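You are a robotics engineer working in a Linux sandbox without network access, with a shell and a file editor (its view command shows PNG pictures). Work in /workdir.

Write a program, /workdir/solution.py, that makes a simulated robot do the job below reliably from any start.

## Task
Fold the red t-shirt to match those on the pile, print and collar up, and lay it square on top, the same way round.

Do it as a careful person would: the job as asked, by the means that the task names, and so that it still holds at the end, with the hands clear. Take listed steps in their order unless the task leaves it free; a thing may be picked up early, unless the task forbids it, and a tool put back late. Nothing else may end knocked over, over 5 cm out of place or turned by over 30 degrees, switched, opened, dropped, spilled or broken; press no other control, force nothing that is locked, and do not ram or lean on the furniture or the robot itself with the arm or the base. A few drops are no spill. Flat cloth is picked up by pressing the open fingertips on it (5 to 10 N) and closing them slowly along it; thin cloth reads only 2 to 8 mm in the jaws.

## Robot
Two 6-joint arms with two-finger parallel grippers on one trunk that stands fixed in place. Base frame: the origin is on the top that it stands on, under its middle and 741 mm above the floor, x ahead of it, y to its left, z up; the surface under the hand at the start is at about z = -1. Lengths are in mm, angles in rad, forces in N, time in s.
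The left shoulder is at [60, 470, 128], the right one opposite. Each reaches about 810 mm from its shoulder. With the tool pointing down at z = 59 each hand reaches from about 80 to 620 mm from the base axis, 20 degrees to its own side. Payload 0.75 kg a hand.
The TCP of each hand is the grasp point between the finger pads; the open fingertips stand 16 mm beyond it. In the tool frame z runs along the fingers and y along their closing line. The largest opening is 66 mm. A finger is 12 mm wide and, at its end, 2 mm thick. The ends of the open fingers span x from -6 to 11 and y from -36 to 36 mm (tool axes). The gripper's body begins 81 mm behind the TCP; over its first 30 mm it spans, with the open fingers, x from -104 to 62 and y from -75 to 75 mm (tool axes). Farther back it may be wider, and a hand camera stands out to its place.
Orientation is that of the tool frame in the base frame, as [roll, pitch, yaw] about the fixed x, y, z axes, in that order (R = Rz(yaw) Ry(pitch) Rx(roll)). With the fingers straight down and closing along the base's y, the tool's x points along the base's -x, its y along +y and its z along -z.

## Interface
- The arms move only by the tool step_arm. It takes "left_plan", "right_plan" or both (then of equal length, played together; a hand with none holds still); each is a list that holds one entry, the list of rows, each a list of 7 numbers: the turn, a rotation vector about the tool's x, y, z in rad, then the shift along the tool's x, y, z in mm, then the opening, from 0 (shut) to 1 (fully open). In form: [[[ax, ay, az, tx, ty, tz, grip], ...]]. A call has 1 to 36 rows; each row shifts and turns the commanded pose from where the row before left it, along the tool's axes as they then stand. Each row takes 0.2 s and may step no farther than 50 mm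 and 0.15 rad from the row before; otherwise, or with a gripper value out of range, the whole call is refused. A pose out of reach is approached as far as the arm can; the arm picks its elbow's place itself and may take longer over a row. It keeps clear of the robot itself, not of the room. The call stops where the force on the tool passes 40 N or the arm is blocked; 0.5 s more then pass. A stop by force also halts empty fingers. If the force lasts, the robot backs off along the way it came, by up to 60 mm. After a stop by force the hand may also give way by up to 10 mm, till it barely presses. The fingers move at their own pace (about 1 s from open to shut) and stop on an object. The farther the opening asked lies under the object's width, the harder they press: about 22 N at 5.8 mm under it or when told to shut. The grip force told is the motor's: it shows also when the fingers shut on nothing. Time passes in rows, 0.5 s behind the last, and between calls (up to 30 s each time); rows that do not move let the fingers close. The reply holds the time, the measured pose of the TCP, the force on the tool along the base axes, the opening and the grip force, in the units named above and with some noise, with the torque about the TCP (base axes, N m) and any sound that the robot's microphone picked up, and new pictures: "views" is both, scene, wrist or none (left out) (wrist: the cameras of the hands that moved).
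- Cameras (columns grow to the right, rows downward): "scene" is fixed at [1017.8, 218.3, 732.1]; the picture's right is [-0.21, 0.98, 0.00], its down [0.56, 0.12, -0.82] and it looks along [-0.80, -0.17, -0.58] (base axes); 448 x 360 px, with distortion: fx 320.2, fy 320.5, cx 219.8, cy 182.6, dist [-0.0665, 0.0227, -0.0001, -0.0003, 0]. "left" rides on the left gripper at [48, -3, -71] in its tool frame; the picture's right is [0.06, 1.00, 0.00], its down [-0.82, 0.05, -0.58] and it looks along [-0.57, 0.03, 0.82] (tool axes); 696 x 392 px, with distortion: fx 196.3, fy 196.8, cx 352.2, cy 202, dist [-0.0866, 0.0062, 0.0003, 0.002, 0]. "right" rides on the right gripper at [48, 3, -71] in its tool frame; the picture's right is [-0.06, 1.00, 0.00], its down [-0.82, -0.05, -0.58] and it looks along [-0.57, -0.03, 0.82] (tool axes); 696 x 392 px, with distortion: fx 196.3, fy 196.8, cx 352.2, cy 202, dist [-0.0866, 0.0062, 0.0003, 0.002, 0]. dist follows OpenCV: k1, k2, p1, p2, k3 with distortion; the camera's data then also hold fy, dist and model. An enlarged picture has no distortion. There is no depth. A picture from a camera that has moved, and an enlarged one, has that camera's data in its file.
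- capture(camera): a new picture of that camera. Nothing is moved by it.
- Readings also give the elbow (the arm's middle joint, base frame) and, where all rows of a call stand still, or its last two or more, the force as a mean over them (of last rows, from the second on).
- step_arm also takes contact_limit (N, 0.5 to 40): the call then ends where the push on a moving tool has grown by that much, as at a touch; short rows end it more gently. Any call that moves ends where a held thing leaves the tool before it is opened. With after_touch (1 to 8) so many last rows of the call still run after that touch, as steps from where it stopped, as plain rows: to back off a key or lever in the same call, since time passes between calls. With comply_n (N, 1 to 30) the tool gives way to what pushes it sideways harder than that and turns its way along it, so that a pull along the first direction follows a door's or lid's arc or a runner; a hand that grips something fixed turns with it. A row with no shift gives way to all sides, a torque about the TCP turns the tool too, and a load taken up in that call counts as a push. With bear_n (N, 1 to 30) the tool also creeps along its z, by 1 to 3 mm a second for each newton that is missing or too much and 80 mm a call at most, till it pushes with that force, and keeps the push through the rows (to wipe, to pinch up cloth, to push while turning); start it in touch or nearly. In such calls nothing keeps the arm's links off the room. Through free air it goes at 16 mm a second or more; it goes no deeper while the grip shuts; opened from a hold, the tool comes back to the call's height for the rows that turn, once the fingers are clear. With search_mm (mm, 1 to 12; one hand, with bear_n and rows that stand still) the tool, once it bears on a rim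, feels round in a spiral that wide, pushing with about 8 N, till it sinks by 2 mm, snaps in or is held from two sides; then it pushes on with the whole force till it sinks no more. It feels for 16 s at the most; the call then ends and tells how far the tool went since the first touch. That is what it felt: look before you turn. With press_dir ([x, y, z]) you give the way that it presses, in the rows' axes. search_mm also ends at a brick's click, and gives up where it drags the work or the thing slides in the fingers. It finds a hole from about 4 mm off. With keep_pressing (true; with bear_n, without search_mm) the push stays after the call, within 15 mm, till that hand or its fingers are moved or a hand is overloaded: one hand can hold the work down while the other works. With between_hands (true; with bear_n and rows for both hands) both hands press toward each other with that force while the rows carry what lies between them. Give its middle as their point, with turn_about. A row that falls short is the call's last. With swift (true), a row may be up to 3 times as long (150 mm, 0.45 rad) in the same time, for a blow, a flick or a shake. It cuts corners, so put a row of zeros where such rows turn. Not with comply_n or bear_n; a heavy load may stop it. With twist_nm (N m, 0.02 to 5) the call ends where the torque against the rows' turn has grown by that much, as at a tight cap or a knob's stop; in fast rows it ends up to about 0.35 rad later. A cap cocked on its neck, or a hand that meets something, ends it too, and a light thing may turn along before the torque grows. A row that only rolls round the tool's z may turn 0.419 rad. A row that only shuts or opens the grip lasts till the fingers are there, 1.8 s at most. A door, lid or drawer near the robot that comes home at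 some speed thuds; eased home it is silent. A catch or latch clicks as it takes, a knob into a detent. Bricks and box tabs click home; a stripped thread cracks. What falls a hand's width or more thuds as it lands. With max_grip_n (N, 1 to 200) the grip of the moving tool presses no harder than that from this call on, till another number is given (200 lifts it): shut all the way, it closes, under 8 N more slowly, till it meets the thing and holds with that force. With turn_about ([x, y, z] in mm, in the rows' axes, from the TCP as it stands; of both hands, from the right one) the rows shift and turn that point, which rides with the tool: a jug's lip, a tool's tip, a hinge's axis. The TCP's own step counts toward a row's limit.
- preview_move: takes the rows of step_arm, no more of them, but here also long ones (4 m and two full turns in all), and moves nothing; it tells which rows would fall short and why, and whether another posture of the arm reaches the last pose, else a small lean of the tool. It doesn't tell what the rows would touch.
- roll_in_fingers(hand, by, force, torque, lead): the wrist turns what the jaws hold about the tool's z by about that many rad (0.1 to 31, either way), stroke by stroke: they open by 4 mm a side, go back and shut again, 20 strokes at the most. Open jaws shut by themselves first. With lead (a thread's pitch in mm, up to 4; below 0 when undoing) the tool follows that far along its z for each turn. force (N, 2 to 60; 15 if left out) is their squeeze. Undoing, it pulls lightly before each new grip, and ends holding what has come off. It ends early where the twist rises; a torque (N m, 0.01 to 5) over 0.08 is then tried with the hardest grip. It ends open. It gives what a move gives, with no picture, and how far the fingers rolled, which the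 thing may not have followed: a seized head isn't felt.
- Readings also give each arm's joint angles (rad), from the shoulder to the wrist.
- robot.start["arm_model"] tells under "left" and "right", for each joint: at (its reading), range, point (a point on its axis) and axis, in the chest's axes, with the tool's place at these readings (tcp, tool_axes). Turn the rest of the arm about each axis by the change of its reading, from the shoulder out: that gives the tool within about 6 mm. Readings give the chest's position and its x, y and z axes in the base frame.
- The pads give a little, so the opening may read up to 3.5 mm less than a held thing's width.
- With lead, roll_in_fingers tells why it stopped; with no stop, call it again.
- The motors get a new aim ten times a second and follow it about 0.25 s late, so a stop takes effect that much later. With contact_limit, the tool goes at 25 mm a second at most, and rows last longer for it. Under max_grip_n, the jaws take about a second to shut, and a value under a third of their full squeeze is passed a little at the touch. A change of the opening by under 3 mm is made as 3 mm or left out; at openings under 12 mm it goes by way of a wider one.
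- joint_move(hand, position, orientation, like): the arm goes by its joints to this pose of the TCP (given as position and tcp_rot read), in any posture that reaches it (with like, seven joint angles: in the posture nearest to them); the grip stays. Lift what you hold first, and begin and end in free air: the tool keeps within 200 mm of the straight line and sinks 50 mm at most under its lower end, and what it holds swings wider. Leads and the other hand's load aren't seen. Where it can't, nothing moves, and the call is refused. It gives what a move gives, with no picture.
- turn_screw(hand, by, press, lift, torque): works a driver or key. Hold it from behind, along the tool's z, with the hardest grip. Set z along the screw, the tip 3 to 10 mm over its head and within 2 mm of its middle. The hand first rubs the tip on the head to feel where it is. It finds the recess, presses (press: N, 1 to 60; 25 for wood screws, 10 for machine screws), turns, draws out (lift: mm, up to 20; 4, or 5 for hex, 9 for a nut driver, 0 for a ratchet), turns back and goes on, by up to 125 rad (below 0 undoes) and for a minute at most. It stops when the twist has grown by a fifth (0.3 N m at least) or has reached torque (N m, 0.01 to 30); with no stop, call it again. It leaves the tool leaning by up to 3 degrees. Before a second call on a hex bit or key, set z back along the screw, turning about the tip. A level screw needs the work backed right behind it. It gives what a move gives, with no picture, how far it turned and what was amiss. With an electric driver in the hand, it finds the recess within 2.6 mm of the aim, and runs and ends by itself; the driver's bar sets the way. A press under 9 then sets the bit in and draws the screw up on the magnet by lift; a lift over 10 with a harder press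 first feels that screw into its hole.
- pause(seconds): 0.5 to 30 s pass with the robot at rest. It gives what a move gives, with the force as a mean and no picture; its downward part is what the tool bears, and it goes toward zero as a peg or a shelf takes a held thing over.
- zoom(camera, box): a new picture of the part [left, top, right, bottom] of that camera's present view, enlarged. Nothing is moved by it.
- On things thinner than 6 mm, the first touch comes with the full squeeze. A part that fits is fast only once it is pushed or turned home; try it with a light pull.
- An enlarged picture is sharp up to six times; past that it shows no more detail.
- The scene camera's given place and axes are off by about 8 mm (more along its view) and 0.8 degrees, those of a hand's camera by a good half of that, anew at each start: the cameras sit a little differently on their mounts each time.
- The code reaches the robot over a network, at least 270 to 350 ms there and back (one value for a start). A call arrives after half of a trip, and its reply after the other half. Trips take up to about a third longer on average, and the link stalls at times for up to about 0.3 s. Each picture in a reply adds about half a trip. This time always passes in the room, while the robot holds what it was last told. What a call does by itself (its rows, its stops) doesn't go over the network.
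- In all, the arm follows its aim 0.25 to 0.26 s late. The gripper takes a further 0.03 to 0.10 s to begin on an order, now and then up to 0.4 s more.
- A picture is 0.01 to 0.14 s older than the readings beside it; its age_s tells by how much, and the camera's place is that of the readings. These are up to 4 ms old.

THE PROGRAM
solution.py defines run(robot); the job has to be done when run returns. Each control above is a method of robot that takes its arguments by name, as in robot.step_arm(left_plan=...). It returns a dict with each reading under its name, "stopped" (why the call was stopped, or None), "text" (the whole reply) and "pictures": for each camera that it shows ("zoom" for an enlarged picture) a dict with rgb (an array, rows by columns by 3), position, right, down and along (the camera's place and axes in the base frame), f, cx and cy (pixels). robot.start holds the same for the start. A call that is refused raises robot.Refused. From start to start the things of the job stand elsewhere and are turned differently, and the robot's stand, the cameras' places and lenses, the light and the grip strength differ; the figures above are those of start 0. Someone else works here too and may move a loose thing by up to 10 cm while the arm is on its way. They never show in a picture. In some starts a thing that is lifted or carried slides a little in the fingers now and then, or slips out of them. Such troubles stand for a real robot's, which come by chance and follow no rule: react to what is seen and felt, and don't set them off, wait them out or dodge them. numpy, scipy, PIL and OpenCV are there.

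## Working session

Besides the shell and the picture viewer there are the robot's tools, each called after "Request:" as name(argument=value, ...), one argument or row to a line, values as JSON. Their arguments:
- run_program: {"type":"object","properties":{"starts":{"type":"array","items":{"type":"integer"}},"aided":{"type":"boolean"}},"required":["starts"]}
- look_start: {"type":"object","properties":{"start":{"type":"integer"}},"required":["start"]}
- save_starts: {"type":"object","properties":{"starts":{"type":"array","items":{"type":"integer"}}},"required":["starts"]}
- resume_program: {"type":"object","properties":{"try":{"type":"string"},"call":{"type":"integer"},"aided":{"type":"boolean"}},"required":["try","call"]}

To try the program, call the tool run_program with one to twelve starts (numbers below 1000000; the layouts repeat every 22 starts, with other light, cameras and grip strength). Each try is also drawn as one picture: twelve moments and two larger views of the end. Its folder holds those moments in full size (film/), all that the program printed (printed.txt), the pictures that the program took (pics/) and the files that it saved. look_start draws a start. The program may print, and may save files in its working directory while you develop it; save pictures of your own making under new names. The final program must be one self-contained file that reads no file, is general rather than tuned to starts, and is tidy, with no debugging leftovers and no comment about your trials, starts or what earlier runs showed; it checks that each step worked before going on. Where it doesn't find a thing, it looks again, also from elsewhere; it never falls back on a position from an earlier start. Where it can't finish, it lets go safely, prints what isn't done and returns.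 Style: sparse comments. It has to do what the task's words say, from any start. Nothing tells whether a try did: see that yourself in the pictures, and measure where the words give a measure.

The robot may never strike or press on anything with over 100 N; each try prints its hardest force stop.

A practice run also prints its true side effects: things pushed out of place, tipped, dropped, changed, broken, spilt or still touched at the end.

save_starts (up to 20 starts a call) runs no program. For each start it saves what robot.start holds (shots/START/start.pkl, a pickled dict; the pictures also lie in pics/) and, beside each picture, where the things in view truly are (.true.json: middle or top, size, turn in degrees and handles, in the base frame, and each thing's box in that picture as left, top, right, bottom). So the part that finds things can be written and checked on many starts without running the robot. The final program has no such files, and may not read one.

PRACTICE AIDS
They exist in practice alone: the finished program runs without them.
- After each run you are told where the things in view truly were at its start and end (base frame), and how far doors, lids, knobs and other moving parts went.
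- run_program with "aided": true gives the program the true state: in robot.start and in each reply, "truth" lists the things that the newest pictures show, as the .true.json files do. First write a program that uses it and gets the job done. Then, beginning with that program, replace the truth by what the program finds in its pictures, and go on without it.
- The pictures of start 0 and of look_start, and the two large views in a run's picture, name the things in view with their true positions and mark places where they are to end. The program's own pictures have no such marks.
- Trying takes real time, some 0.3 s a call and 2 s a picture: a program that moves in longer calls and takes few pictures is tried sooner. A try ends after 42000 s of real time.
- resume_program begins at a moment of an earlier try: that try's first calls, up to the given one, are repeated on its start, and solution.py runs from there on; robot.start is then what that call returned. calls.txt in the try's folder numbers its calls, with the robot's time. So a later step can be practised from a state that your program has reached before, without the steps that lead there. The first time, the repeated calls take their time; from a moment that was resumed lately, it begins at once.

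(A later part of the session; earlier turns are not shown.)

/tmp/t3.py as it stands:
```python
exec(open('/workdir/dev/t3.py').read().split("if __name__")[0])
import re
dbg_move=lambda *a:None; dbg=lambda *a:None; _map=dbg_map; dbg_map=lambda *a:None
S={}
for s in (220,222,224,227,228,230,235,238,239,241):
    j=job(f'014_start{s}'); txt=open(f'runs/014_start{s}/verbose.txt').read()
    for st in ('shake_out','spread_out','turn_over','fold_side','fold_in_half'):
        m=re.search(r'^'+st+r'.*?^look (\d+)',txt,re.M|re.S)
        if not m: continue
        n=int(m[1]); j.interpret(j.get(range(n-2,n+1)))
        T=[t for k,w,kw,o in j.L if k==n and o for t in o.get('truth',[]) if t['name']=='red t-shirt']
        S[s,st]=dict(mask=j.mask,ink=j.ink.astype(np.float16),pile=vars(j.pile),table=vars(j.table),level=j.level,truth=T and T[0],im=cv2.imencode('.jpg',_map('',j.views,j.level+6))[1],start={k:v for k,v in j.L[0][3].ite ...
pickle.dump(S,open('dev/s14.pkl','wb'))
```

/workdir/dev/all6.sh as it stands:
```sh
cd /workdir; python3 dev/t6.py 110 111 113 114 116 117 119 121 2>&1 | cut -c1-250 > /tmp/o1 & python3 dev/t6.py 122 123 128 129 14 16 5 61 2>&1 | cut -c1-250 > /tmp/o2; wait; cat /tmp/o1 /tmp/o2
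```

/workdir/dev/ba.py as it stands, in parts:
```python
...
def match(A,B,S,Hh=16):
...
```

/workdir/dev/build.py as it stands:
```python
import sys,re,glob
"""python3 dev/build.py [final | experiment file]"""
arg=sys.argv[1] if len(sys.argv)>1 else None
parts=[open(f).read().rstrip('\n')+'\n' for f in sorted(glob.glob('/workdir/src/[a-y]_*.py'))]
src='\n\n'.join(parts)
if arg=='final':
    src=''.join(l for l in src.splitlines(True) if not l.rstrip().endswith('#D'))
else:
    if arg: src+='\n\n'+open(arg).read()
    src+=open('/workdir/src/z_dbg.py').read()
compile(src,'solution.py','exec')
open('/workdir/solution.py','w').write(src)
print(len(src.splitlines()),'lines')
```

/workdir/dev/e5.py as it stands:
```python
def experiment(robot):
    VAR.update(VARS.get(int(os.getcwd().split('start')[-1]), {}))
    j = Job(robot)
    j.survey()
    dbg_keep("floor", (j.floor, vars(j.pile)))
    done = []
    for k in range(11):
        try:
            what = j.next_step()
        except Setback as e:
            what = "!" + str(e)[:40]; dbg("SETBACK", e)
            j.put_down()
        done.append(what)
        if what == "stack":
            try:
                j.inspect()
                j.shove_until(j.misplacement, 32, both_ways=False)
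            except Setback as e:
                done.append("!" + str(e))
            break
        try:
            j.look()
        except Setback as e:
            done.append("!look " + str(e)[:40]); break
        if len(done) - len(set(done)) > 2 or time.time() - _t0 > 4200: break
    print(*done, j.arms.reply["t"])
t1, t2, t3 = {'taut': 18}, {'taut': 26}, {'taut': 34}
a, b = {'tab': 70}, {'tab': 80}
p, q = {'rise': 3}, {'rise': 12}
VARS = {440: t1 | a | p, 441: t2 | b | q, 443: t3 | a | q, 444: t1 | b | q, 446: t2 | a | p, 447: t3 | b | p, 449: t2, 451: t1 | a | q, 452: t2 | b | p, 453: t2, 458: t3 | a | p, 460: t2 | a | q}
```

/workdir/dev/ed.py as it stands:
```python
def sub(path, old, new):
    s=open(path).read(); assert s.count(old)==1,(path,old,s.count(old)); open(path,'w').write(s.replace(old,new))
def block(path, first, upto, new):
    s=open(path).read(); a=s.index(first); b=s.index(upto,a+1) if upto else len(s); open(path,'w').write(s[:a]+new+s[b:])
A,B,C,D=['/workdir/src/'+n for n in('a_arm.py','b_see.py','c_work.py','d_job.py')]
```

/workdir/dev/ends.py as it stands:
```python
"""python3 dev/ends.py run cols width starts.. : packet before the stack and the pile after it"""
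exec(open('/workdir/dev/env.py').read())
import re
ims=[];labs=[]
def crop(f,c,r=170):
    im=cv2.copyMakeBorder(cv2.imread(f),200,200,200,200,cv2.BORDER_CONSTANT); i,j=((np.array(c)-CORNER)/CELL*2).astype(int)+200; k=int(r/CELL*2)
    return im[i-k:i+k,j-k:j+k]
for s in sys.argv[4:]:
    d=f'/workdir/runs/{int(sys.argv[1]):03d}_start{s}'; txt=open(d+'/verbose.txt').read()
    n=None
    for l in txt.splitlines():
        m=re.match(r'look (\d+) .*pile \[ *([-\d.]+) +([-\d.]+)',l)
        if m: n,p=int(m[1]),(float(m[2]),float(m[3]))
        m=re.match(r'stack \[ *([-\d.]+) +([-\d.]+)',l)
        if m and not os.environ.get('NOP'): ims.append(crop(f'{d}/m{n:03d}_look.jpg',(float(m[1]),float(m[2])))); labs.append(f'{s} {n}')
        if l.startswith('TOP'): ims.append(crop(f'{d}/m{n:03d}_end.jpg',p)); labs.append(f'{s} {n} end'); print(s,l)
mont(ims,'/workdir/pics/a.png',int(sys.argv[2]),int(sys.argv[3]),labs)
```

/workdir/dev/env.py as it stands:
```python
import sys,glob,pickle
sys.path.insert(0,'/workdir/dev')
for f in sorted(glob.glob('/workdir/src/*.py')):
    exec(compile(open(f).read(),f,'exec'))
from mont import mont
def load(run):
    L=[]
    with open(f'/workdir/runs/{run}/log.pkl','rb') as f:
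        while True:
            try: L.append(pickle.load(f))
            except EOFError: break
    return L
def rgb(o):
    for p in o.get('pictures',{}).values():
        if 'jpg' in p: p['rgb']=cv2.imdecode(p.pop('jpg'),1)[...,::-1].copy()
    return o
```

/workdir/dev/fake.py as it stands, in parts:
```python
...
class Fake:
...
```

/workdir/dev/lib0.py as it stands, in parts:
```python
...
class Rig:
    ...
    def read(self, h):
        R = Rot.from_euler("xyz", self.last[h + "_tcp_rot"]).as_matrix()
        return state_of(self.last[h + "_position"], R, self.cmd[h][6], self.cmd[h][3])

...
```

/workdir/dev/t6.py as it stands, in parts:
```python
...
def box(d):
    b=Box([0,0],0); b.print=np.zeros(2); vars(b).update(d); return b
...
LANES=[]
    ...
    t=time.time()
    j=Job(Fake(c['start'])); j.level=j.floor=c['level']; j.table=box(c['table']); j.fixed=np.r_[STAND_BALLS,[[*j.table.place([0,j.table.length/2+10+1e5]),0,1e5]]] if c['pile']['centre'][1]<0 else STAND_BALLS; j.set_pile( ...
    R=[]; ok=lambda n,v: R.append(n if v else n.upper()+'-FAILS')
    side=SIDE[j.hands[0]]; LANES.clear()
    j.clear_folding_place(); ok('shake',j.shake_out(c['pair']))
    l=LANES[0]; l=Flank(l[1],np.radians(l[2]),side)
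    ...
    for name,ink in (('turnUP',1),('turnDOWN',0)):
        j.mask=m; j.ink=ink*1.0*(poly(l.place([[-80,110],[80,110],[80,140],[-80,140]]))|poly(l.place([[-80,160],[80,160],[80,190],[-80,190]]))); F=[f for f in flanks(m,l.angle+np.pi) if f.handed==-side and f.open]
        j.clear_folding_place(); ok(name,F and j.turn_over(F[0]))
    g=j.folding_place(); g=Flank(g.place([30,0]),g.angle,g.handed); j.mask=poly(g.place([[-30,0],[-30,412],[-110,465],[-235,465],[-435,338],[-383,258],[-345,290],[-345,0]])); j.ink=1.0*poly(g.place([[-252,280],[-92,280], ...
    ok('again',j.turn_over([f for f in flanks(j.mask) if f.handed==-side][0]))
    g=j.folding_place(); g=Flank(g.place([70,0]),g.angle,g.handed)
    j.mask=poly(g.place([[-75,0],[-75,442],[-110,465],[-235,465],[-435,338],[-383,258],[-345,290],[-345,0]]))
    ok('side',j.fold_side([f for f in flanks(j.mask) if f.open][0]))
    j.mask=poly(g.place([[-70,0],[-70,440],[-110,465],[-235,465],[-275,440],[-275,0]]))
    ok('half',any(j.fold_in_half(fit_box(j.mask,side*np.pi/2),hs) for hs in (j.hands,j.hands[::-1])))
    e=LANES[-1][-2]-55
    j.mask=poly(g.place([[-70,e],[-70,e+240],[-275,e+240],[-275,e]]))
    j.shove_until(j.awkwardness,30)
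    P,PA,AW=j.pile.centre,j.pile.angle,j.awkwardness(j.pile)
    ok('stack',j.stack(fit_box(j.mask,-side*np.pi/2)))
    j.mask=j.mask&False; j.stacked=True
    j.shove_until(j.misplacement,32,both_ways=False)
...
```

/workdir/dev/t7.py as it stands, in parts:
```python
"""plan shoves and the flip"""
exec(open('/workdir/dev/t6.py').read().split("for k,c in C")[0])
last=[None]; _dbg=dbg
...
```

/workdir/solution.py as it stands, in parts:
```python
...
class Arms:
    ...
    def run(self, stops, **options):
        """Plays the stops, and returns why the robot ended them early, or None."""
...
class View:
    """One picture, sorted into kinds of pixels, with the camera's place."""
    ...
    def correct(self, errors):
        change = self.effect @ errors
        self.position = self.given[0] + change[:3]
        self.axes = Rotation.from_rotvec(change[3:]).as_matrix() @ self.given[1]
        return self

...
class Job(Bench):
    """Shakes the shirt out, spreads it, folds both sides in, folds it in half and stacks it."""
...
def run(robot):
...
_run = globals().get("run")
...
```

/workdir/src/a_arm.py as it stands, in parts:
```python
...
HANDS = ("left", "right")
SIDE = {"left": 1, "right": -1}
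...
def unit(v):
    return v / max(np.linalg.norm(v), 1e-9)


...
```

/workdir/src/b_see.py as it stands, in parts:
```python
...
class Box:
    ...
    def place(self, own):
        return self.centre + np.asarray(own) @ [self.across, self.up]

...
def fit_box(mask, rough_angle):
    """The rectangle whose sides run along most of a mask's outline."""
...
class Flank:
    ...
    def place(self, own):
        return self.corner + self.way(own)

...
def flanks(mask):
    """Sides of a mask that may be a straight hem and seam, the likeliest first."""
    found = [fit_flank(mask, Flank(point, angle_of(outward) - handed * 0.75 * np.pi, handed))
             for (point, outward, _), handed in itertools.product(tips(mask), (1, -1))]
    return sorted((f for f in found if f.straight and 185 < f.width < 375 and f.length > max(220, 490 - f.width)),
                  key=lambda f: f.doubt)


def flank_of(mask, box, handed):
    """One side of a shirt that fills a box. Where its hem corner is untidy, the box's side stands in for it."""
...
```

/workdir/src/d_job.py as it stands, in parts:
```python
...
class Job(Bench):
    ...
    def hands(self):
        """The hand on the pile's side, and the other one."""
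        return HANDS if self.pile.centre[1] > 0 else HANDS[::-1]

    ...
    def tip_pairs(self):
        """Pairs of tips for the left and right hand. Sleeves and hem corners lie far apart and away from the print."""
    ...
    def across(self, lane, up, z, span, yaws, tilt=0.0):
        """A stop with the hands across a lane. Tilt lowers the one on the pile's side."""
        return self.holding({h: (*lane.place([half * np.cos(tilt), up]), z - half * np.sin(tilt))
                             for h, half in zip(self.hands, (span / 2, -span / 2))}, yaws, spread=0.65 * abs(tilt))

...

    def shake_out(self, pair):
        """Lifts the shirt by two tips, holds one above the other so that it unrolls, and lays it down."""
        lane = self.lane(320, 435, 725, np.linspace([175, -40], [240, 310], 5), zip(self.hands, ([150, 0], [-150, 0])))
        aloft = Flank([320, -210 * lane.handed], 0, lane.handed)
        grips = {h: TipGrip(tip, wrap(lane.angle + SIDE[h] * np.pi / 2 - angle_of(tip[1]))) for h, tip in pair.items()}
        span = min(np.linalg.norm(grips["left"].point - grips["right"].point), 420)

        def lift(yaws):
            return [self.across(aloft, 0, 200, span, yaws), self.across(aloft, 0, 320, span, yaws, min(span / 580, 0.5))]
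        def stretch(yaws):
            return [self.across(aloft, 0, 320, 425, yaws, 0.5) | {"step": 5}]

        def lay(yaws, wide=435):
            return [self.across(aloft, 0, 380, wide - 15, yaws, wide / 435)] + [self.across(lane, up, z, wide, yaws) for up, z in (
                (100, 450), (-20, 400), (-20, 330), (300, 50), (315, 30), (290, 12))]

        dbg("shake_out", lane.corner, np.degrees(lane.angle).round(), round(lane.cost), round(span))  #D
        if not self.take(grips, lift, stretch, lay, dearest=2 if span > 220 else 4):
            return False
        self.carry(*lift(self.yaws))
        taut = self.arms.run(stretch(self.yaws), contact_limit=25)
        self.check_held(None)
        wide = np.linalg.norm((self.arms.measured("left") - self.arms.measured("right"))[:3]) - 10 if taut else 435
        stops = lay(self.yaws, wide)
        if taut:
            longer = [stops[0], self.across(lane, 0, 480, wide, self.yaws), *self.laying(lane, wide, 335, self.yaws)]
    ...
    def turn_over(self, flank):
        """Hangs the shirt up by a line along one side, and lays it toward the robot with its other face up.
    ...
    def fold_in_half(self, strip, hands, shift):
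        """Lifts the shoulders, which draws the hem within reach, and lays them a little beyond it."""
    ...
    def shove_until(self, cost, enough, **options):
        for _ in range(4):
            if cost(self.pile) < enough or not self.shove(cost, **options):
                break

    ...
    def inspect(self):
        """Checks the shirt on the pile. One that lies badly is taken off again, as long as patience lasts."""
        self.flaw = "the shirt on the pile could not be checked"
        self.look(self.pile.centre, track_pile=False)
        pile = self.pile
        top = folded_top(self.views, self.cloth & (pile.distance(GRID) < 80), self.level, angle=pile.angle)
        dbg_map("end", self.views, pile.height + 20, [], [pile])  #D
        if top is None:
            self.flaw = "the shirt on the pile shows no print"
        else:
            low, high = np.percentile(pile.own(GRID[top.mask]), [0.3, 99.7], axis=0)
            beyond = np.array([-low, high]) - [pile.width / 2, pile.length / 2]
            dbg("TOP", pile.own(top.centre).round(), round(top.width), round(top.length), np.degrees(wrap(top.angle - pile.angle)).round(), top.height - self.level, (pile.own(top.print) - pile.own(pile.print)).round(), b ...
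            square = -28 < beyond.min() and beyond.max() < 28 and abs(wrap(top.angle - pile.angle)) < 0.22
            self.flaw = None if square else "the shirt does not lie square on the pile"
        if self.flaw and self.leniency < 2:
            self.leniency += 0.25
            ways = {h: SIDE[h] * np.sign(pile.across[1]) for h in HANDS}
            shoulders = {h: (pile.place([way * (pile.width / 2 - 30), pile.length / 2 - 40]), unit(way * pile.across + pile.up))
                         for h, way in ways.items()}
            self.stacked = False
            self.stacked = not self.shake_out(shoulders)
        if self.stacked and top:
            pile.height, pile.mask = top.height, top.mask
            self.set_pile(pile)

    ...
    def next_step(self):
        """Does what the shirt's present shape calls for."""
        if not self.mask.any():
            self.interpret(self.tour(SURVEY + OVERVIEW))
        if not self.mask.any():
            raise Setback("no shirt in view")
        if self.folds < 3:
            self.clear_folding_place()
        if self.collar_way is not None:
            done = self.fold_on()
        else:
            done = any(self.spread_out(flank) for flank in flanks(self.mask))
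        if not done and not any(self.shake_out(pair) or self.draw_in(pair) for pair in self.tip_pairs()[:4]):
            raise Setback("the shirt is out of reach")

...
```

```bash
cd /workdir && cat > /tmp/e2.py <<'EOF'
exec(open('/workdir/dev/ed.py').read())
sub(D,'def shake_out(self, pair):','def shake_out(self, pair, folded):')
sub(D,'dearest=2 if span > 220 else 4','dearest=4 if folded else 2')
sub(D,'self.shake_out(shoulders)','self.shake_out(shoulders, True)')
sub(D,'self.shake_out(pair) or','self.shake_out(pair, self.folds > 0) or')
sub(D,'for flank in flanks(self.mask))','for flank in flanks(self.mask) if flank.doubt < 25 or self.shaken_by)')
T='/workdir/dev/t6.py'
sub(T,"j.shake_out(c['pair'])","j.shake_out(c['pair'],False)")
sub(T,"j.table=box(c['table']);","j.table=box(c['table']); j.walled=c['pile']['centre'][1]<0; j.views=[];")
sub(T,"F=[f for f in flanks(m,l.angle+np.pi) if f.handed==-side and f.open]","F=[far(l.angle+np.pi)]")
sub(T,"R=[]; ok=","far=lambda a: flank_of(j.mask,fit_box(j.mask,a),-side); R=[]; ok=")
sub(T,"[f for f in flanks(j.mask) if f.handed==-side][0]","far(g.angle)")
sub(T,"[f for f in flanks(j.mask) if f.open][0]","far(g.angle)")
sub(T,"    ok('half',any(j.fold_in_half(fit_box(j.mask,side*np.pi/2),hs) for hs in (j.hands,j.hands[::-1])))","    j.ink=0*j.ink; ok('unstrip',j.turn_over(far(g.angle)))\n    ok('half',any(j.fold_in_half(fit_box(j.mask,side*np.pi/2),hs,0) for hs in (j.hands,)))")
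sub(T,"e=LANES[-1][-2]-55","e=LANES[-1][-2]-70")
sub(T,"    j.shove_until(j.awkwardness,30)\n","    j.collar_way=g.angle+np.pi; ok('unpack',any(j.shake_out(p,True) for p in j.tip_pairs()[:2]))\n    j.shove_until(j.awkwardness,30)\n")
sub(T,"    j.mask=j.mask&False;","""    pile=j.pile; ways = {h: SIDE[h] * np.sign(pile.across[1]) for h in HANDS}
    ok('off',j.shake_out({h: (pile.place([way * (pile.width / 2 - 30), pile.length / 2 - 40]), unit(way * pile.across + pile.up)) for h, way in ways.items()},True))
    j.mask=j.mask&False;""")
EOF
python3 /tmp/e2.py; time sh dev/all6.sh | grep -v "^   "
```

```text
##### 110 [289. 250.] ([202, -60], -25, 3) ([142, -82], -10, 390, 9) ([240, -412], 102, 50, 55) 275 631 shake spread turnUP turnDOWN again side unstrip half unpack stack off [289. 250.] 169 0 0 255.3 11
no plan (666, [('left', [207.0, 198.0], 176), ('right', [383.0, 161.0], 7)]) 
##### 111 [ 267. -225.] ([232, 98], 25, 6) ([142, 90], 10, 390, 13) ([240, 412], -102, 49, 55) 260 646 push SHAKE-FAILS spread turnUP turnDOWN again side unstrip half unpack stack off push [ 297. -222.] -2 28 10 251.7 13
##### 113 [394. 347.] ([202, -8], -25, 0) ([142, -45], -15, 390, 8) ([248, -412], 102, 44, 55) 305 602 shake spread turnUP turnDOWN again side unstrip half unpack push stack off push [173. 220.] -159 0 1 276.5 13
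##### 114 [318. 112.] ([158, -68], -10, 7) ([142, -52], -15, 330, 5) ([240, -412], 102, 50, 55) 300 606 push shake spread turnUP turnDOWN again side unstrip half unpack stack off push [304. 262.] 180 27 1 274.9 13
##### 116 [192. 261.] ([172, -90], 0, 11) ([142, -75], -15, 330, 5) ([240, -412], 102, 50, 55) 305 601 shake spread turnUP turnDOWN again side unstrip half unpack push stack off [169. 242.] -159 9 31 263.6 13
##### 117 [355. 222.] ([195, -52], -25, 2) ([135, -68], -10, 390, 8) ([240, -412], 102, 48, 55) 305 601 push shake spread turnUP turnDOWN again side unstrip half unpack push stack off push [299. 255.] -188 4 26 279.4 15
##### 119 [ 212. -262.] ([240, 45], 25, 2) ([135, 68], 10, 390, 8) ([240, 412], -102, 50, 55) 305 601 shake spread turnUP turnDOWN again side unstrip half unpack push push stack off push [ 368. -234.] 31 11 22 284.4 15
##### 121 [322. 454.] ([202, -8], -25, 0) ([142, -45], -15, 390, 8) ([240, -412], 102, 50, 55) 305 601 shake spread turnUP turnDOWN again side unstrip half unpack push stack off push [331. 244.] 168 5 1 279.9 14
##### 122 [352. 446.] ([202, -8], -25, 0) ([142, -45], -15, 390, 8) ([240, -412], 102, 54, 55) 305 601 shake spread turnUP turnDOWN again side unstrip half unpack push stack off push [327. 253.] 170 8 1 277.5 15
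##### 123 [ 199. -198.] ([202, 52], 25, 2) ([135, 68], 10, 390, 8) ([240, 412], -102, 48, 55) 300 606 push shake spread turnUP turnDOWN again side unstrip half unpack push push stack off push [ 231. -222.] -15 16 11 292.1 15
##### 128 [295. 276.] ([188, -75], -20, 4) ([135, -75], -10, 390, 9) ([240, -412], 102, 50, 55) 305 601 shake spread turnUP turnDOWN again side unstrip half unpack push stack off push [185. 228.] -165 0 16 272.3 13
##### 129 [276. 197.] ([158, -75], -10, 7) ([142, -68], -15, 330, 5) ([240, -412], 102, 49, 55) 305 601 push shake spread turnUP turnDOWN again side unstrip half unpack push stack off push push [232. 242.] -169 0 6 289.5 14
##### 14 [225. 198.] ([135, -68], -10, 11) ([128, -60], -10, 330, 7) ([225, -412], 102, 66, 55) 300 603 push shake spread turnUP turnDOWN again side unstrip half unpack stack off push [291. 278.] 166 30 1 275.9 13
##### 16 [351. 289.] ([188, -38], -20, 2) ([135, -68], -10, 390, 8) ([240, -412], 102, 50, 55) 305 601 shake spread turnUP turnDOWN again side unstrip half unpack push stack off push [338. 246.] 172 11 1 274.9 13
##### 5 [261. 221.] ([158, -82], -15, 10) ([150, -82], -15, 330, 5) ([240, -412], 102, 50, 55) 275 631 push shake spread turnUP turnDOWN again side unstrip half unpack stack off [263. 236.] -180 0 18 262.4 12
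##### 61 [334. 327.] ([172, -15], -15, 3) ([135, -68], -10, 360, 7) ([225, -405], 98, 54, 55) 295 602 shake spread turnUP turnDOWN again side unstrip half unpack push stack off push [296. 246.] 173 0 1 274.7 14
real	1m50.649s
user	3m34.981s
sys	0m0.475s
```

```bash
cd /workdir && cat > dev/t8.py <<'EOF'
"""replays the looks of a run through run(), on the stand-in robot"""
exec(open('/workdir/dev/t3.py').read().split("if __name__")[0])
import re
r=sys.argv[1]; L=load(r); txt=open(f'runs/{r}/verbose.txt').read()
looks=[];ns=[]
for l in txt.splitlines():
    m=re.match(r'\[(\d+)\] (\S+)',l)
    if m: ns=ns+[int(m[1])] if m[2].startswith('tour') else []
    if l.startswith('look'): looks.append(ns); ns=[]
dbg_move=lambda *a:None
_d=dbg
def dbg(*a):
    if a[0] not in('plan','calibration','look','stale views'): _d(' '.join(map(str,a))[:1500 if a[0]=='SETBACK' else 170])
Job.check_unmoved=lambda *a:None
def tour(j,poses,hands=HANDS):
    if hands!=HANDS: return []
    ns=looks.pop(0)
    return [View(c,o).correct(j.errors) for n,what,kw,o in L if n in ns and o for c in rgb(o)['pictures']]
Job.tour=tour
_run(Fake(L[0][3]))
EOF
python3 dev/t8.py 016_start440; python3 -m pyflakes solution.py 2>&1 | head
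```

```text
felt {'left': np.float64(-9.0), 'right': np.float64(-9.0)}
pairs [(40, [435.0, -145.0], [500.0, -355.0]), (18, [320.0, -205.0], [500.0, -355.0]), (-29, [320.0, -205.0], [522.0, -285.0])]
shake_out [202.5 -60. ] -25.0 3 189
spread_out [142.5 -82.5] -10.0 390 9 287
python3.13: No module named pyflakesTraceback (most recent call last):
    return bound(*args, **kwds)
numpy._core._exceptions._UFuncOutputCastingError: Cannot cast ufunc 'multiply' output from dtype('float64') to dtype('bool') with casting rule 'same_kind'

During handling of the above exception, another exception occurred:

Traceback (most recent call last):
  File "/workdir/dev/t8.py", line 20, in <module>
    _run(Fake(L[0][3]))
    ~~~~^^^^^^^^^^^^^^^
  File "/workdir/src/d_job.py", line 549, in run
    job.attempt(job.next_step)
    ~~~~~~~~~~~^^^^^^^^^^^^^^^
  File "/workdir/src/d_job.py", line 531, in attempt
    action(*arguments, **options)
    ~~~~~~^^^^^^^^^^^^^^^^^^^^^^^
  File "/workdir/src/d_job.py", line 522, in next_step
    done = self.fold_on()
  File "/workdir/src/d_job.py", line 497, in fold_on
    dbg("box", self.folds, box.centre.round(), np.degrees(box.angle).round(), round(box.width), round(box.length), "ink", self.print_area, "far", {k: np.round(v, 2).tolist() for k, v in vars(far).items() if k in "corner angle width length whole"})  #D
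                                                                                                                                                      ~~~~~~~~^^^^^^
numpy._core._exceptions._UFuncOutputCastingError: Cannot cast ufunc 'multiply' output from dtype('float64') to dtype('bool') with casting rule 'same_kind'
```

```bash
cd /workdir && sed -i 's/np.round(v, 2).tolist() for k, v in vars(far)/np.round(v * 1.0, 2).tolist() for k, v in vars(far)/' src/d_job.py && sed -i 's/^_run(Fake/_i=Job.__init__\ndef init(j,r): _i(j,r); j.leniency=1.5\nJob.__init__=init\n_run(Fake/' dev/t8.py && python3 dev/t8.py 016_start440 2>&1 | tail -25 & cd /workdir; sleep 1; python3 dev/t8.py 016_start453 2>&1 | tail -24; wait
```

```text
felt {'left': np.float64(-9.0), 'right': np.float64(-9.0)}
pairs [(40, [435.0, -145.0], [500.0, -355.0]), (18, [320.0, -205.0], [500.0, -355.0]), (-29, [320.0, -205.0], [522.0, -285.0])]
shake_out [202.5 -60. ] -25.0 3 189
spread_out [142.5 -82.5] -10.0 390 9 287
box 0 [ 320. -104.] 169.0 342 438 ink 9812.5 far {'corner': [573.62, 16.16], 'angle': 2.9, 'width': 337.0, 'length': 446.0, 'whole': 0.0}
turn_over -48 [ 240.  -412.5] 102.0 52 55 426 428
box 1 [ 299. -170.] 100.0 263 447 ink 0.0 far {'corner': [466.11, -366.33], 'angle': 1.76, 'width': 253.21, 'length': 449.42, 'whole': 1.0}
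tidy 1 [-0.97 -0.45  0.  ]
fold_side {'right': array([-29.4417659 ,  29.44154432]), 'left': array([ 46.18349207, 353.22546671])} {'right': np.float64(-44.89128452880365), 'left': np.float64(-50.420
box 2 [ 275. -174.] 104.0 205 448 ink 0.0 far {'corner': [430.21, -368.41], 'angle': 1.8, 'width': 204.84, 'length': 466.38, 'whole': 0.0}
tidy 2 [-0.18 -0.48  0.58  0.03  0.  ]
fold_in_half [ 275. -174.] 205 448 234.82386453224586 {'left': array([-83.71172242, 199.39796699]), 'right': array([ 90.25716969, 177.71639521])} 300 74
hem end 75.9349524554458 75.9349524554458 0.0
box 3 [235. -49.] 286.0 210 225 ink 10831.25 far {'corner': [103.16, 31.11], 'angle': 4.99, 'width': 212.91, 'length': 226.62, 'whole': 0.0}
tidy 3 [ 0.02 -0.44  0.62 -0.02  0.72]
stack [235.05547372 -48.7502132 ] 4.987902798251731 209.81273954159096 225.06436597788132 -2.0413981282122915 {'left': np.float64(104.22949732428877), 'right': np.float64
held {'left': array([82.2421411 ,  0.01268863]), 'right': array([-82.25564609,   0.00296003])}
TOP [6. 1.] 215 210 8.0 68.0 [28. 36.] [ 6. 13. -2.  6.]
146.4
The shirt lies folded on the pile.
shake_out [187.5  30. ] 20.0 2 195
spread_out [142.5  45. ] 15.0 390 8 287
box 0 [322.  87.] 195.0 339 412 ink 0.0 far {'corner': [562.52, -23.83], 'angle': 3.39, 'width': 341.57, 'length': 436.75, 'whole': 0.0}
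turn_over -29 [240.  412.5] -102.0 50 -20 387 416
box 0 [320. 194.] -96.0 288 460 ink 6687.5 far {'corner': [483.36, 405.61], 'angle': -1.69, 'width': 279.86, 'length': 470.38, 'whole': 1.0}
turn_over -50 [240.  412.5] -102.0 50 55 460 429
box 1 [311. 176.] -98.0 270 464 ink 0.0 far {'corner': [461.52, 395.99], 'angle': -1.66, 'width': 250.52, 'length': 475.8, 'whole': 1.0}
tidy 1 [-1.04  0.31  0.  ]
fold_side {'left': array([-31.44721884,  28.82385027]), 'right': array([ 55.63961914, 352.20029624])} {'left': np.float64(-39.37588350332675), 'right': np.float64(-67.269
box 2 [285. 183.] -99.0 201 466 ink 0.0 far {'corner': [419.2, 403.28], 'angle': -1.66, 'width': 199.61, 'length': 472.31, 'whole': 0.0}
tidy 2 [-0.29  0.02  0.33 -0.1   0.  ]
fold_in_half [285. 183.] 201 466 236.2273252249896 {'right': array([ 85.2152199 , 191.02102146]), 'left': array([-88.2054243 , 189.42747636])} 330 74
hem end 97.09264248839878 97.09264248839878 -0.0
box 3 [267.  23.] 83.0 214 229 ink 9643.75 far {'corner': [147.6, -78.74], 'angle': 1.46, 'width': 214.77, 'length': 234.92, 'whole': 0.0}
tidy 3 [ 0.26 -0.41  0.18 -0.26  0.14]
shove {'right': array([ 338.30732994, -413.42541554,   -3.93867183,   -1.90667968,    0.11536115,    0.33044183,    1.        ])} 124 39 [ 331. -235.] 4.0
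shove {'right': array([ 397.19366462, -339.29645984,   -3.93867183,   -1.52413298,   -0.01632625,    0.34961901,    1.        ])} 38 16 [ 337. -219.] 8.0
stack [266.49652935  24.11755947] 1.4678697642615264 214.21976045370877 228.2004314671268 -1.3561129991834382 {'left': np.float64(-106.17628805112167), 'right': np.float6
held {'left': array([-82.98023837,   0.02489567]), 'right': array([82.99141315,  0.02321056])}
TOP [-7.  1.] 223 223 5.0 62.0 [-1. 19.] [18.  6.  1.  6.]
shove {'right': array([ 457.05277307, -213.63408937,   -3.93867183,    0.11175677,   -0.29812851,   -0.03345728,    1.        ])} 199 32 [ 161. -224.] -22.0
shove {'right': array([222.91466945, -95.65924669,  -3.93867183,   1.44435248,  -0.06305359,  -0.49600831,   1.        ])} 63 40 [ 154. -235.] -13.0
212.2
The shirt lies folded on the pile.
```

```bash
cd /workdir && echo "VARS = {}" > dev/e5.py && python3 dev/build.py dev/e5.py && cp -r src /tmp/src_017
```

```text
1705 lines
```

Request:
run_program(
  starts=[552,555,558,559,560,563,564,565,566,567,569,571],
  aided=true,
)

```text
start 552: the program ran to its end; ended at 393 s after 98 calls; force stops 0; side effects: none; picture: runs/017_start552/film.png
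truly, at the start (base frame, mm): red t-shirt middle [293.0, -14.0, 24.0], its own corners (two of the hem, then the upper outer ends) [[359.0, -60.0, -4.0], [313.0, 10.0, -1.0], [334.0, 63.0, -5.0], [314.0, -116.0, -5.0]], the middle of its top edge [208.0, 44.0, 4.0], 18% lying open; folded red t-shirt middle [367.0, 448.0, 26.0], turned 106.0 degrees; folded red t-shirt middle [358.0, 437.0, 5.0], turned 103.0 degrees
truly, at the end (base frame, mm): red t-shirt middle [370.0, 446.0, 50.0], its own corners (two of the hem, then the upper outer ends) [[285.0, 374.0, 41.0], [297.0, 471.0, 42.0], [356.0, 431.0, 41.0], [391.0, 376.0, 48.0]], the middle of its top edge [272.0, 409.0, 38.0], 27% lying open; folded red t-shirt middle [375.0, 448.0, 26.0], turned 104.0 degrees; folded red t-shirt middle [366.0, 441.0, 5.0], turned 102.0 degrees
shake spread turn side in_half shove stack shove 392.4
The shirt lies folded on the pile.
real 2701 s

start 555: the program ran to its end; ended at 353 s after 91 calls; force stops 0; side effects: none; picture: runs/017_start555/film.png
truly, at the start (base frame, mm): red t-shirt middle [278.0, -218.0, 28.0], its own corners (two of the hem, then the upper outer ends) [[357.0, -202.0, -1.0], [275.0, -187.0, 2.0], [251.0, -136.0, -1.0], [367.0, -274.0, -1.0]], the middle of its top edge [178.0, -240.0, 7.0], 18% lying open; folded red t-shirt middle [262.0, 222.0, 29.0], turned 97.0 degrees; folded red t-shirt middle [250.0, 214.0, 8.0], turned 95.0 degrees
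truly, at the end (base frame, mm): red t-shirt middle [262.0, 241.0, 54.0], its own corners (two of the hem, then the upper outer ends) [[180.0, 193.0, 50.0], [206.0, 269.0, 47.0], [207.0, 210.0, 51.0], [256.0, 193.0, 59.0]], the middle of its top edge [158.0, 233.0, 41.0], 27% lying open; folded red t-shirt middle [260.0, 244.0, 29.0], turned 89.0 degrees; folded red t-shirt middle [251.0, 244.0, 8.0], turned 87.0 degrees
shove shake spread turn side in_half stack 352.2
The shirt lies folded on the pile.
real 2513 s

start 558: the program ran to its end; ended at 378 s after 98 calls; force stops 0; side effects: none; picture: runs/017_start558/film.png
truly, at the start (base frame, mm): red t-shirt middle [250.0, -8.0, 24.0], its own corners (two of the hem, then the upper outer ends) [[327.0, -29.0, -4.0], [261.0, 21.0, -1.0], [263.0, 78.0, -5.0], [304.0, -98.0, -5.0]], the middle of its top edge [151.0, 18.0, 3.0], 18% lying open; folded red t-shirt middle [367.0, 366.0, 25.0], turned 66.0 degrees; folded red t-shirt middle [357.0, 366.0, 4.0], turned 64.0 degrees
truly, at the end (base frame, mm): red t-shirt middle [368.0, 356.0, 49.0], its own corners (two of the hem, then the upper outer ends) [[281.0, 356.0, 54.0], [327.0, 427.0, 42.0], [380.0, 418.0, 44.0], [316.0, 278.0, 45.0]], the middle of its top edge [270.0, 389.0, 37.0], 28% lying open; folded red t-shirt middle [360.0, 356.0, 25.0], turned 62.0 degrees; folded red t-shirt middle [354.0, 362.0, 4.0], turned 61.0 degrees
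shake spread turn side in_half shove stack shove 377.8
The shirt lies folded on the pile.
real 2604 s

start 559: the program ran to its end; ended at 689 s after 176 calls; force stops 0; side effects: none; picture: runs/017_start559/film.png
truly, at the start (base frame, mm): red t-shirt middle [117.0, 153.0, 28.0], its own corners (two of the hem, then the upper outer ends) [[39.0, 171.0, -1.0], [107.0, 124.0, 2.0], [108.0, 67.0, -1.0], [59.0, 241.0, -1.0]], the middle of its top edge [217.0, 132.0, 7.0], 18% lying open; folded red t-shirt middle [219.0, -259.0, 29.0], turned -104.0 degrees; folded red t-shirt middle [229.0, -260.0, 8.0], turned -106.0 degrees
truly, at the end (base frame, mm): red t-shirt middle [401.0, 148.0, 11.0], its own corners (two of the hem, then the upper outer ends) [[204.0, 172.0, -1.0], [282.0, 5.0, 0.0], [427.0, 155.0, 18.0], [369.0, 343.0, 5.0]], the middle of its top edge [542.0, 162.0, 0.0], 46% lying open; folded red t-shirt middle [220.0, -232.0, 29.0], turned -104.0 degrees; folded red t-shirt middle [222.0, -241.0, 8.0], turned -108.0 degrees
shake shake shake draw_in shake shake spread turn side in_half shove shove stack shake shove 688.5
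Not done: the shirt does not lie folded on the pile.
real 4389 s

start 560: the program ran to its end; ended at 630 s after 139 calls; force stops 0; side effects: none; picture: runs/017_start560/film.png
truly, at the start (base frame, mm): red t-shirt middle [193.0, -137.0, 28.0], its own corners (two of the hem, then the upper outer ends) [[273.0, -146.0, 0.0], [200.0, -107.0, 3.0], [193.0, -50.0, -1.0], [261.0, -217.0, -1.0]], the middle of its top edge [92.0, -127.0, 7.0], 17% lying open; folded red t-shirt middle [163.0, 228.0, 29.0], turned 103.0 degrees; folded red t-shirt middle [153.0, 215.0, 8.0], turned 100.0 degrees
truly, at the end (base frame, mm): red t-shirt middle [262.0, -128.0, 19.0], its own corners (two of the hem, then the upper outer ends) [[160.0, -33.0, 0.0], [245.0, 0.0, 0.0], [341.0, -212.0, 17.0], [174.0, -87.0, 3.0]], the middle of its top edge [253.0, -212.0, 53.0], 27% lying open; folded red t-shirt middle [162.0, 229.0, 29.0], turned 103.0 degrees; folded red t-shirt middle [153.0, 216.0, 8.0], turned 99.0 degrees
Setback: the right hand does not hold the cloth.
shove shake spread draw_in spread draw_in shake shake spread shake! draw_in shove 628.9
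Not done: the shirt does not lie folded on the pile.
real 3776 s

start 563: the program ran to its end; ended at 571 s after 145 calls; force stops 0; side effects: none; picture: runs/017_start563/film.png
truly, at the start (base frame, mm): red t-shirt middle [127.0, 137.0, 28.0], its own corners (two of the hem, then the upper outer ends) [[53.0, 168.0, 0.0], [112.0, 110.0, 3.0], [104.0, 54.0, -1.0], [84.0, 233.0, -1.0]], the middle of its top edge [222.0, 99.0, 7.0], 18% lying open; folded red t-shirt middle [155.0, -247.0, 29.0], turned -125.0 degrees; folded red t-shirt middle [165.0, -245.0, 8.0], turned -127.0 degrees
truly, at the end (base frame, mm): red t-shirt middle [140.0, -235.0, 53.0], its own corners (two of the hem, then the upper outer ends) [[227.0, -247.0, 46.0], [172.0, -320.0, 46.0], [122.0, -219.0, 54.0], [176.0, -232.0, 44.0]], the middle of its top edge [234.0, -334.0, 41.0], 30% lying open; folded red t-shirt middle [157.0, -235.0, 29.0], turned -123.0 degrees; folded red t-shirt middle [163.0, -239.0, 8.0], turned -126.0 degrees
Setback: the shirt has been moved.
shove shake spread turn turn side in_half shove shove stack shove shove shove! shove 570.5
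The shirt lies folded on the pile.
real 3020 s

start 564: the program ran to its end; ended at 423 s after 107 calls; force stops 0; side effects: none; picture: runs/017_start564/film.png
truly, at the start (base frame, mm): red t-shirt middle [228.0, -171.0, 26.0], its own corners (two of the hem, then the upper outer ends) [[307.0, -158.0, -2.0], [227.0, -140.0, 1.0], [205.0, -87.0, -3.0], [314.0, -230.0, -3.0]], the middle of its top edge [127.0, -188.0, 5.0], 18% lying open; folded red t-shirt middle [230.0, 196.0, 27.0], turned 60.0 degrees; folded red t-shirt middle [220.0, 193.0, 6.0], turned 57.0 degrees
truly, at the end (base frame, mm): red t-shirt middle [254.0, 197.0, 51.0], its own corners (two of the hem, then the upper outer ends) [[173.0, 208.0, 47.0], [218.0, 276.0, 48.0], [228.0, 204.0, 44.0], [254.0, 141.0, 50.0]], the middle of its top edge [158.0, 240.0, 48.0], 28% lying open; folded red t-shirt middle [250.0, 200.0, 27.0], turned 63.0 degrees; folded red t-shirt middle [245.0, 206.0, 6.0], turned 62.0 degrees
shove shake spread turn side in_half shove stack shove 422.8
The shirt lies folded on the pile.
real 2818 s

start 565: the program ran to its end; ended at 482 s after 118 calls; force stops 0; side effects: none; picture: runs/017_start565/film.png
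truly, at the start (base frame, mm): red t-shirt middle [323.0, -111.0, 21.0], its own corners (two of the hem, then the upper outer ends) [[402.0, -128.0, -7.0], [333.0, -82.0, -4.0], [332.0, -25.0, -7.0], [383.0, -198.0, -7.0]], the middle of its top edge [223.0, -91.0, 1.0], 18% lying open; folded red t-shirt middle [395.0, 464.0, 23.0], turned 88.0 degrees; folded red t-shirt middle [386.0, 462.0, 2.0], turned 86.0 degrees
truly, at the end (base frame, mm): red t-shirt middle [405.0, 459.0, 46.0], its own corners (two of the hem, then the upper outer ends) [[304.0, 436.0, 42.0], [331.0, 528.0, 47.0], [399.0, 497.0, 49.0], [472.0, 351.0, 52.0]], the middle of its top edge [278.0, 443.0, 34.0], 29% lying open; folded red t-shirt middle [395.0, 456.0, 23.0], turned 85.0 degrees; folded red t-shirt middle [386.0, 461.0, 2.0], turned 83.0 degrees
shake spread turn turn turn side in_half shove stack shove 481.0
The shirt lies folded on the pile.
real 3344 s

start 566: the program ran to its end; ended at 388 s after 98 calls; force stops 0; side effects: none; picture: runs/017_start566/film.png
truly, at the start (base frame, mm): red t-shirt middle [402.0, -169.0, 28.0], its own corners (two of the hem, then the upper outer ends) [[480.0, -190.0, -1.0], [413.0, -141.0, 2.0], [414.0, -84.0, -1.0], [458.0, -259.0, -1.0]], the middle of its top edge [303.0, -145.0, 7.0], 17% lying open; folded red t-shirt middle [349.0, 290.0, 29.0], turned 67.0 degrees; folded red t-shirt middle [339.0, 287.0, 8.0], turned 64.0 degrees
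truly, at the end (base frame, mm): red t-shirt middle [350.0, 285.0, 51.0], its own corners (two of the hem, then the upper outer ends) [[264.0, 294.0, 51.0], [306.0, 344.0, 53.0], [336.0, 287.0, 44.0], [305.0, 192.0, 55.0]], the middle of its top edge [236.0, 318.0, 44.0], 28% lying open; folded red t-shirt middle [348.0, 291.0, 29.0], turned 64.0 degrees; folded red t-shirt middle [341.0, 292.0, 8.0], turned 61.0 degrees
shake spread turn side in_half shove stack shove 387.6
The shirt lies folded on the pile.
real 2787 s

start 567: the program ran to its end; ended at 477 s after 118 calls; force stops 0; side effects: none; picture: runs/017_start567/film.png
truly, at the start (base frame, mm): red t-shirt middle [269.0, -83.0, 22.0], its own corners (two of the hem, then the upper outer ends) [[330.0, -135.0, -6.0], [292.0, -62.0, -3.0], [317.0, -11.0, -7.0], [280.0, -187.0, -7.0]], the middle of its top edge [191.0, -18.0, 1.0], 18% lying open; folded red t-shirt middle [337.0, 330.0, 23.0], turned 67.0 degrees; folded red t-shirt middle [327.0, 330.0, 2.0], turned 64.0 degrees
truly, at the end (base frame, mm): red t-shirt middle [340.0, 316.0, 49.0], its own corners (two of the hem, then the upper outer ends) [[214.0, 287.0, 35.0], [336.0, 425.0, 37.0], [311.0, 375.0, 39.0], [365.0, 261.0, 55.0]], the middle of its top edge [238.0, 363.0, 38.0], 29% lying open; folded red t-shirt middle [337.0, 325.0, 23.0], turned 63.0 degrees; folded red t-shirt middle [328.0, 326.0, 2.0], turned 61.0 degrees
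shake spread turn turn turn side in_half shove stack shove 476.7
The shirt lies folded on the pile.
real 3215 s

start 569: the program ran to its end; ended at 438 s after 114 calls; force stops 1, the hardest at 46 N; side effects: js pile was pushed out of place; picture: runs/017_start569/film.png
truly, at the start (base frame, mm): red t-shirt middle [260.0, -254.0, 24.0], its own corners (two of the hem, then the upper outer ends) [[336.0, -279.0, -4.0], [273.0, -226.0, -1.0], [278.0, -169.0, -5.0], [309.0, -346.0, -5.0]], the middle of its top edge [163.0, -222.0, 4.0], 18% lying open; folded red t-shirt middle [285.0, 202.0, 26.0], turned 120.0 degrees; folded red t-shirt middle [279.0, 194.0, 5.0], turned 117.0 degrees
truly, at the end (base frame, mm): red t-shirt middle [258.0, 237.0, 50.0], its own corners (two of the hem, then the upper outer ends) [[186.0, 190.0, 45.0], [186.0, 277.0, 45.0], [241.0, 199.0, 53.0], [217.0, 234.0, 47.0]], the middle of its top edge [150.0, 231.0, 38.0], 27% lying open; folded red t-shirt middle [264.0, 240.0, 26.0], turned 97.0 degrees; folded red t-shirt middle [250.0, 240.0, 5.0], turned 97.0 degrees
Setback: a move ended early: out of reach.
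Setback: a move ended early: out of reach.
Setback: a move ended early: out of reach.
shove shake spread turn side in_half shove stack shove! shove! shove! 437.5
Not done: the pile is not back in its place.
real 2839 s

start 571: the program ran to its end; ended at 410 s after 106 calls; force stops 0; side effects: none; picture: runs/017_start571/film.png
truly, at the start (base frame, mm): red t-shirt middle [387.0, -104.0, 28.0], its own corners (two of the hem, then the upper outer ends) [[450.0, -155.0, -1.0], [409.0, -83.0, 2.0], [433.0, -31.0, -1.0], [402.0, -208.0, -1.0]], the middle of its top edge [307.0, -41.0, 7.0], 18% lying open; folded red t-shirt middle [314.0, 346.0, 29.0], turned 118.0 degrees; folded red t-shirt middle [308.0, 338.0, 8.0], turned 116.0 degrees
truly, at the end (base frame, mm): red t-shirt middle [336.0, 344.0, 55.0], its own corners (two of the hem, then the upper outer ends) [[259.0, 276.0, 49.0], [249.0, 350.0, 54.0], [331.0, 333.0, 52.0], [347.0, 299.0, 50.0]], the middle of its top edge [234.0, 302.0, 41.0], 27% lying open; folded red t-shirt middle [331.0, 348.0, 29.0], turned 109.0 degrees; folded red t-shirt middle [317.0, 346.0, 8.0], turned 108.0 degrees
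shake spread turn side in_half shove stack shove shove 409.1
The shirt lies folded on the pile.
real 2669 s
```

```bash
cd /workdir && python3 dev/ends.py 17 6 280 552 555 558 559 563 564 565 566 567 569 571 && ST=stack python3 dev/tr.py 17 552 555 558 559 563 564 565 566 567 569 571 | paste - - | cut -c1-220
```

```text
552 TOP [3. 5.] 214 205 1.0 72.0 [ 7. 44.] [  2.   9. -14.   5.]
555 TOP [ 2. -6.] 209 204 3.0 70.0 [ 6. 45.] [ 1.  5. -4. -6.]
558 TOP [ 3. -0.] 215 226 7.0 68.0 [ 4. 37.] [ 7. 11.  5.  8.]
559 TOP [ 20. -20.] 234 217 6.0 64.0 [48. 36.] [  2.  39.  26. -20.]
563 TOP [ 3. -2.] 214 230 0.0 66.0 [ 5. 12.] [-1.  4.  2. -1.]
564 TOP [ 4. -1.] 215 219 6.0 70.0 [-1. 39.] [ 2. 13. -0. 11.]
565 TOP [ 8. -2.] 218 205 6.0 70.0 [17. 33.] [ 1. 15. -3. -3.]
566 TOP [-1. -4.] 207 222 4.0 66.0 [-7. 43.] [6. 4. 3. 2.]
567 TOP [ 1. -1.] 222 217 2.0 68.0 [24. 37.] [ 8. 11. -2.  1.]
569 TOP [0. 4.] 212 205 -1.0 64.0 [15. 47.] [  5.   5. -12.   4.]
571 TOP [-3.  0.] 217 198 4.0 74.0 [ 8. 34.] [12.  2. -9. -9.]
== 552	88 stack [-50,105,4] [42,70,6] [-12,22,6] [-73,3,12] [-12,107,2] top 42 [[110,-107],[106,107],[-100,123],[-100,-95]]
== 555	89 stack [-52,79,10] [24,54,8] [-35,52,12] [-51,3,20] [-13,102,2] top 46 [[111,-106],[99,89],[-96,119],[-93,-117]]
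== 558	88 stack [-38,69,18] [46,63,6] [64,12,8] [-90,2,10] [-13,94,2] top 40 [[118,-109],[97,118],[-114,104],[-84,-124]]
== 559	155 stack [11,-51,4] [82,32,8] [41,-43,2] [-133,54,-40] [44,87,2] top 46 [[-89,-113],[141,-102],[120,104],[-146,51]]
== 563	114 stack [-31,67,6] [61,62,6] [6,-36,14] [-14,15,4] [38,119,2] top 46 [[-112,-99],[97,-129],[114,97],[-77,122]]
== 564	97 stack [-28,72,10] [53,63,10] [-6,21,6] [-50,-30,12] [-6,99,10] top 40 [[114,-95],[92,121],[-94,114],[-99,-116]]
== 565	108 stack [-28,89,8] [66,71,14] [42,0,16] [-98,-85,20] [-23,115,0] top 40 [[121,-102],[98,116],[-80,122],[-91,-106]]
== 566	88 stack [-34,77,12] [28,61,14] [-10,9,4] [-108,-5,16] [-26,112,4] top 34 [[104,-108],[85,104],[-104,130],[-97,-117]]
== 567	108 stack [-90,92,2] [89,47,4] [33,46,6] [-45,-53,22] [-11,106,4] top 52 [[109,-111],[113,106],[-91,116],[-104,-97]]
== 569	97 stack [-40,84,8] [46,73,8] [-38,28,16] [0,47,10] [5,114,2] top 44 [[-101,-91],[99,-111],[80,126],[-105,122]]
== 571	88 stack [-44,91,10] [30,78,14] [-14,6,12] [-50,1,10] [-12,107,2] top 44 [[-95,-103],[108,-107],[97,100],[-117,96]]
```

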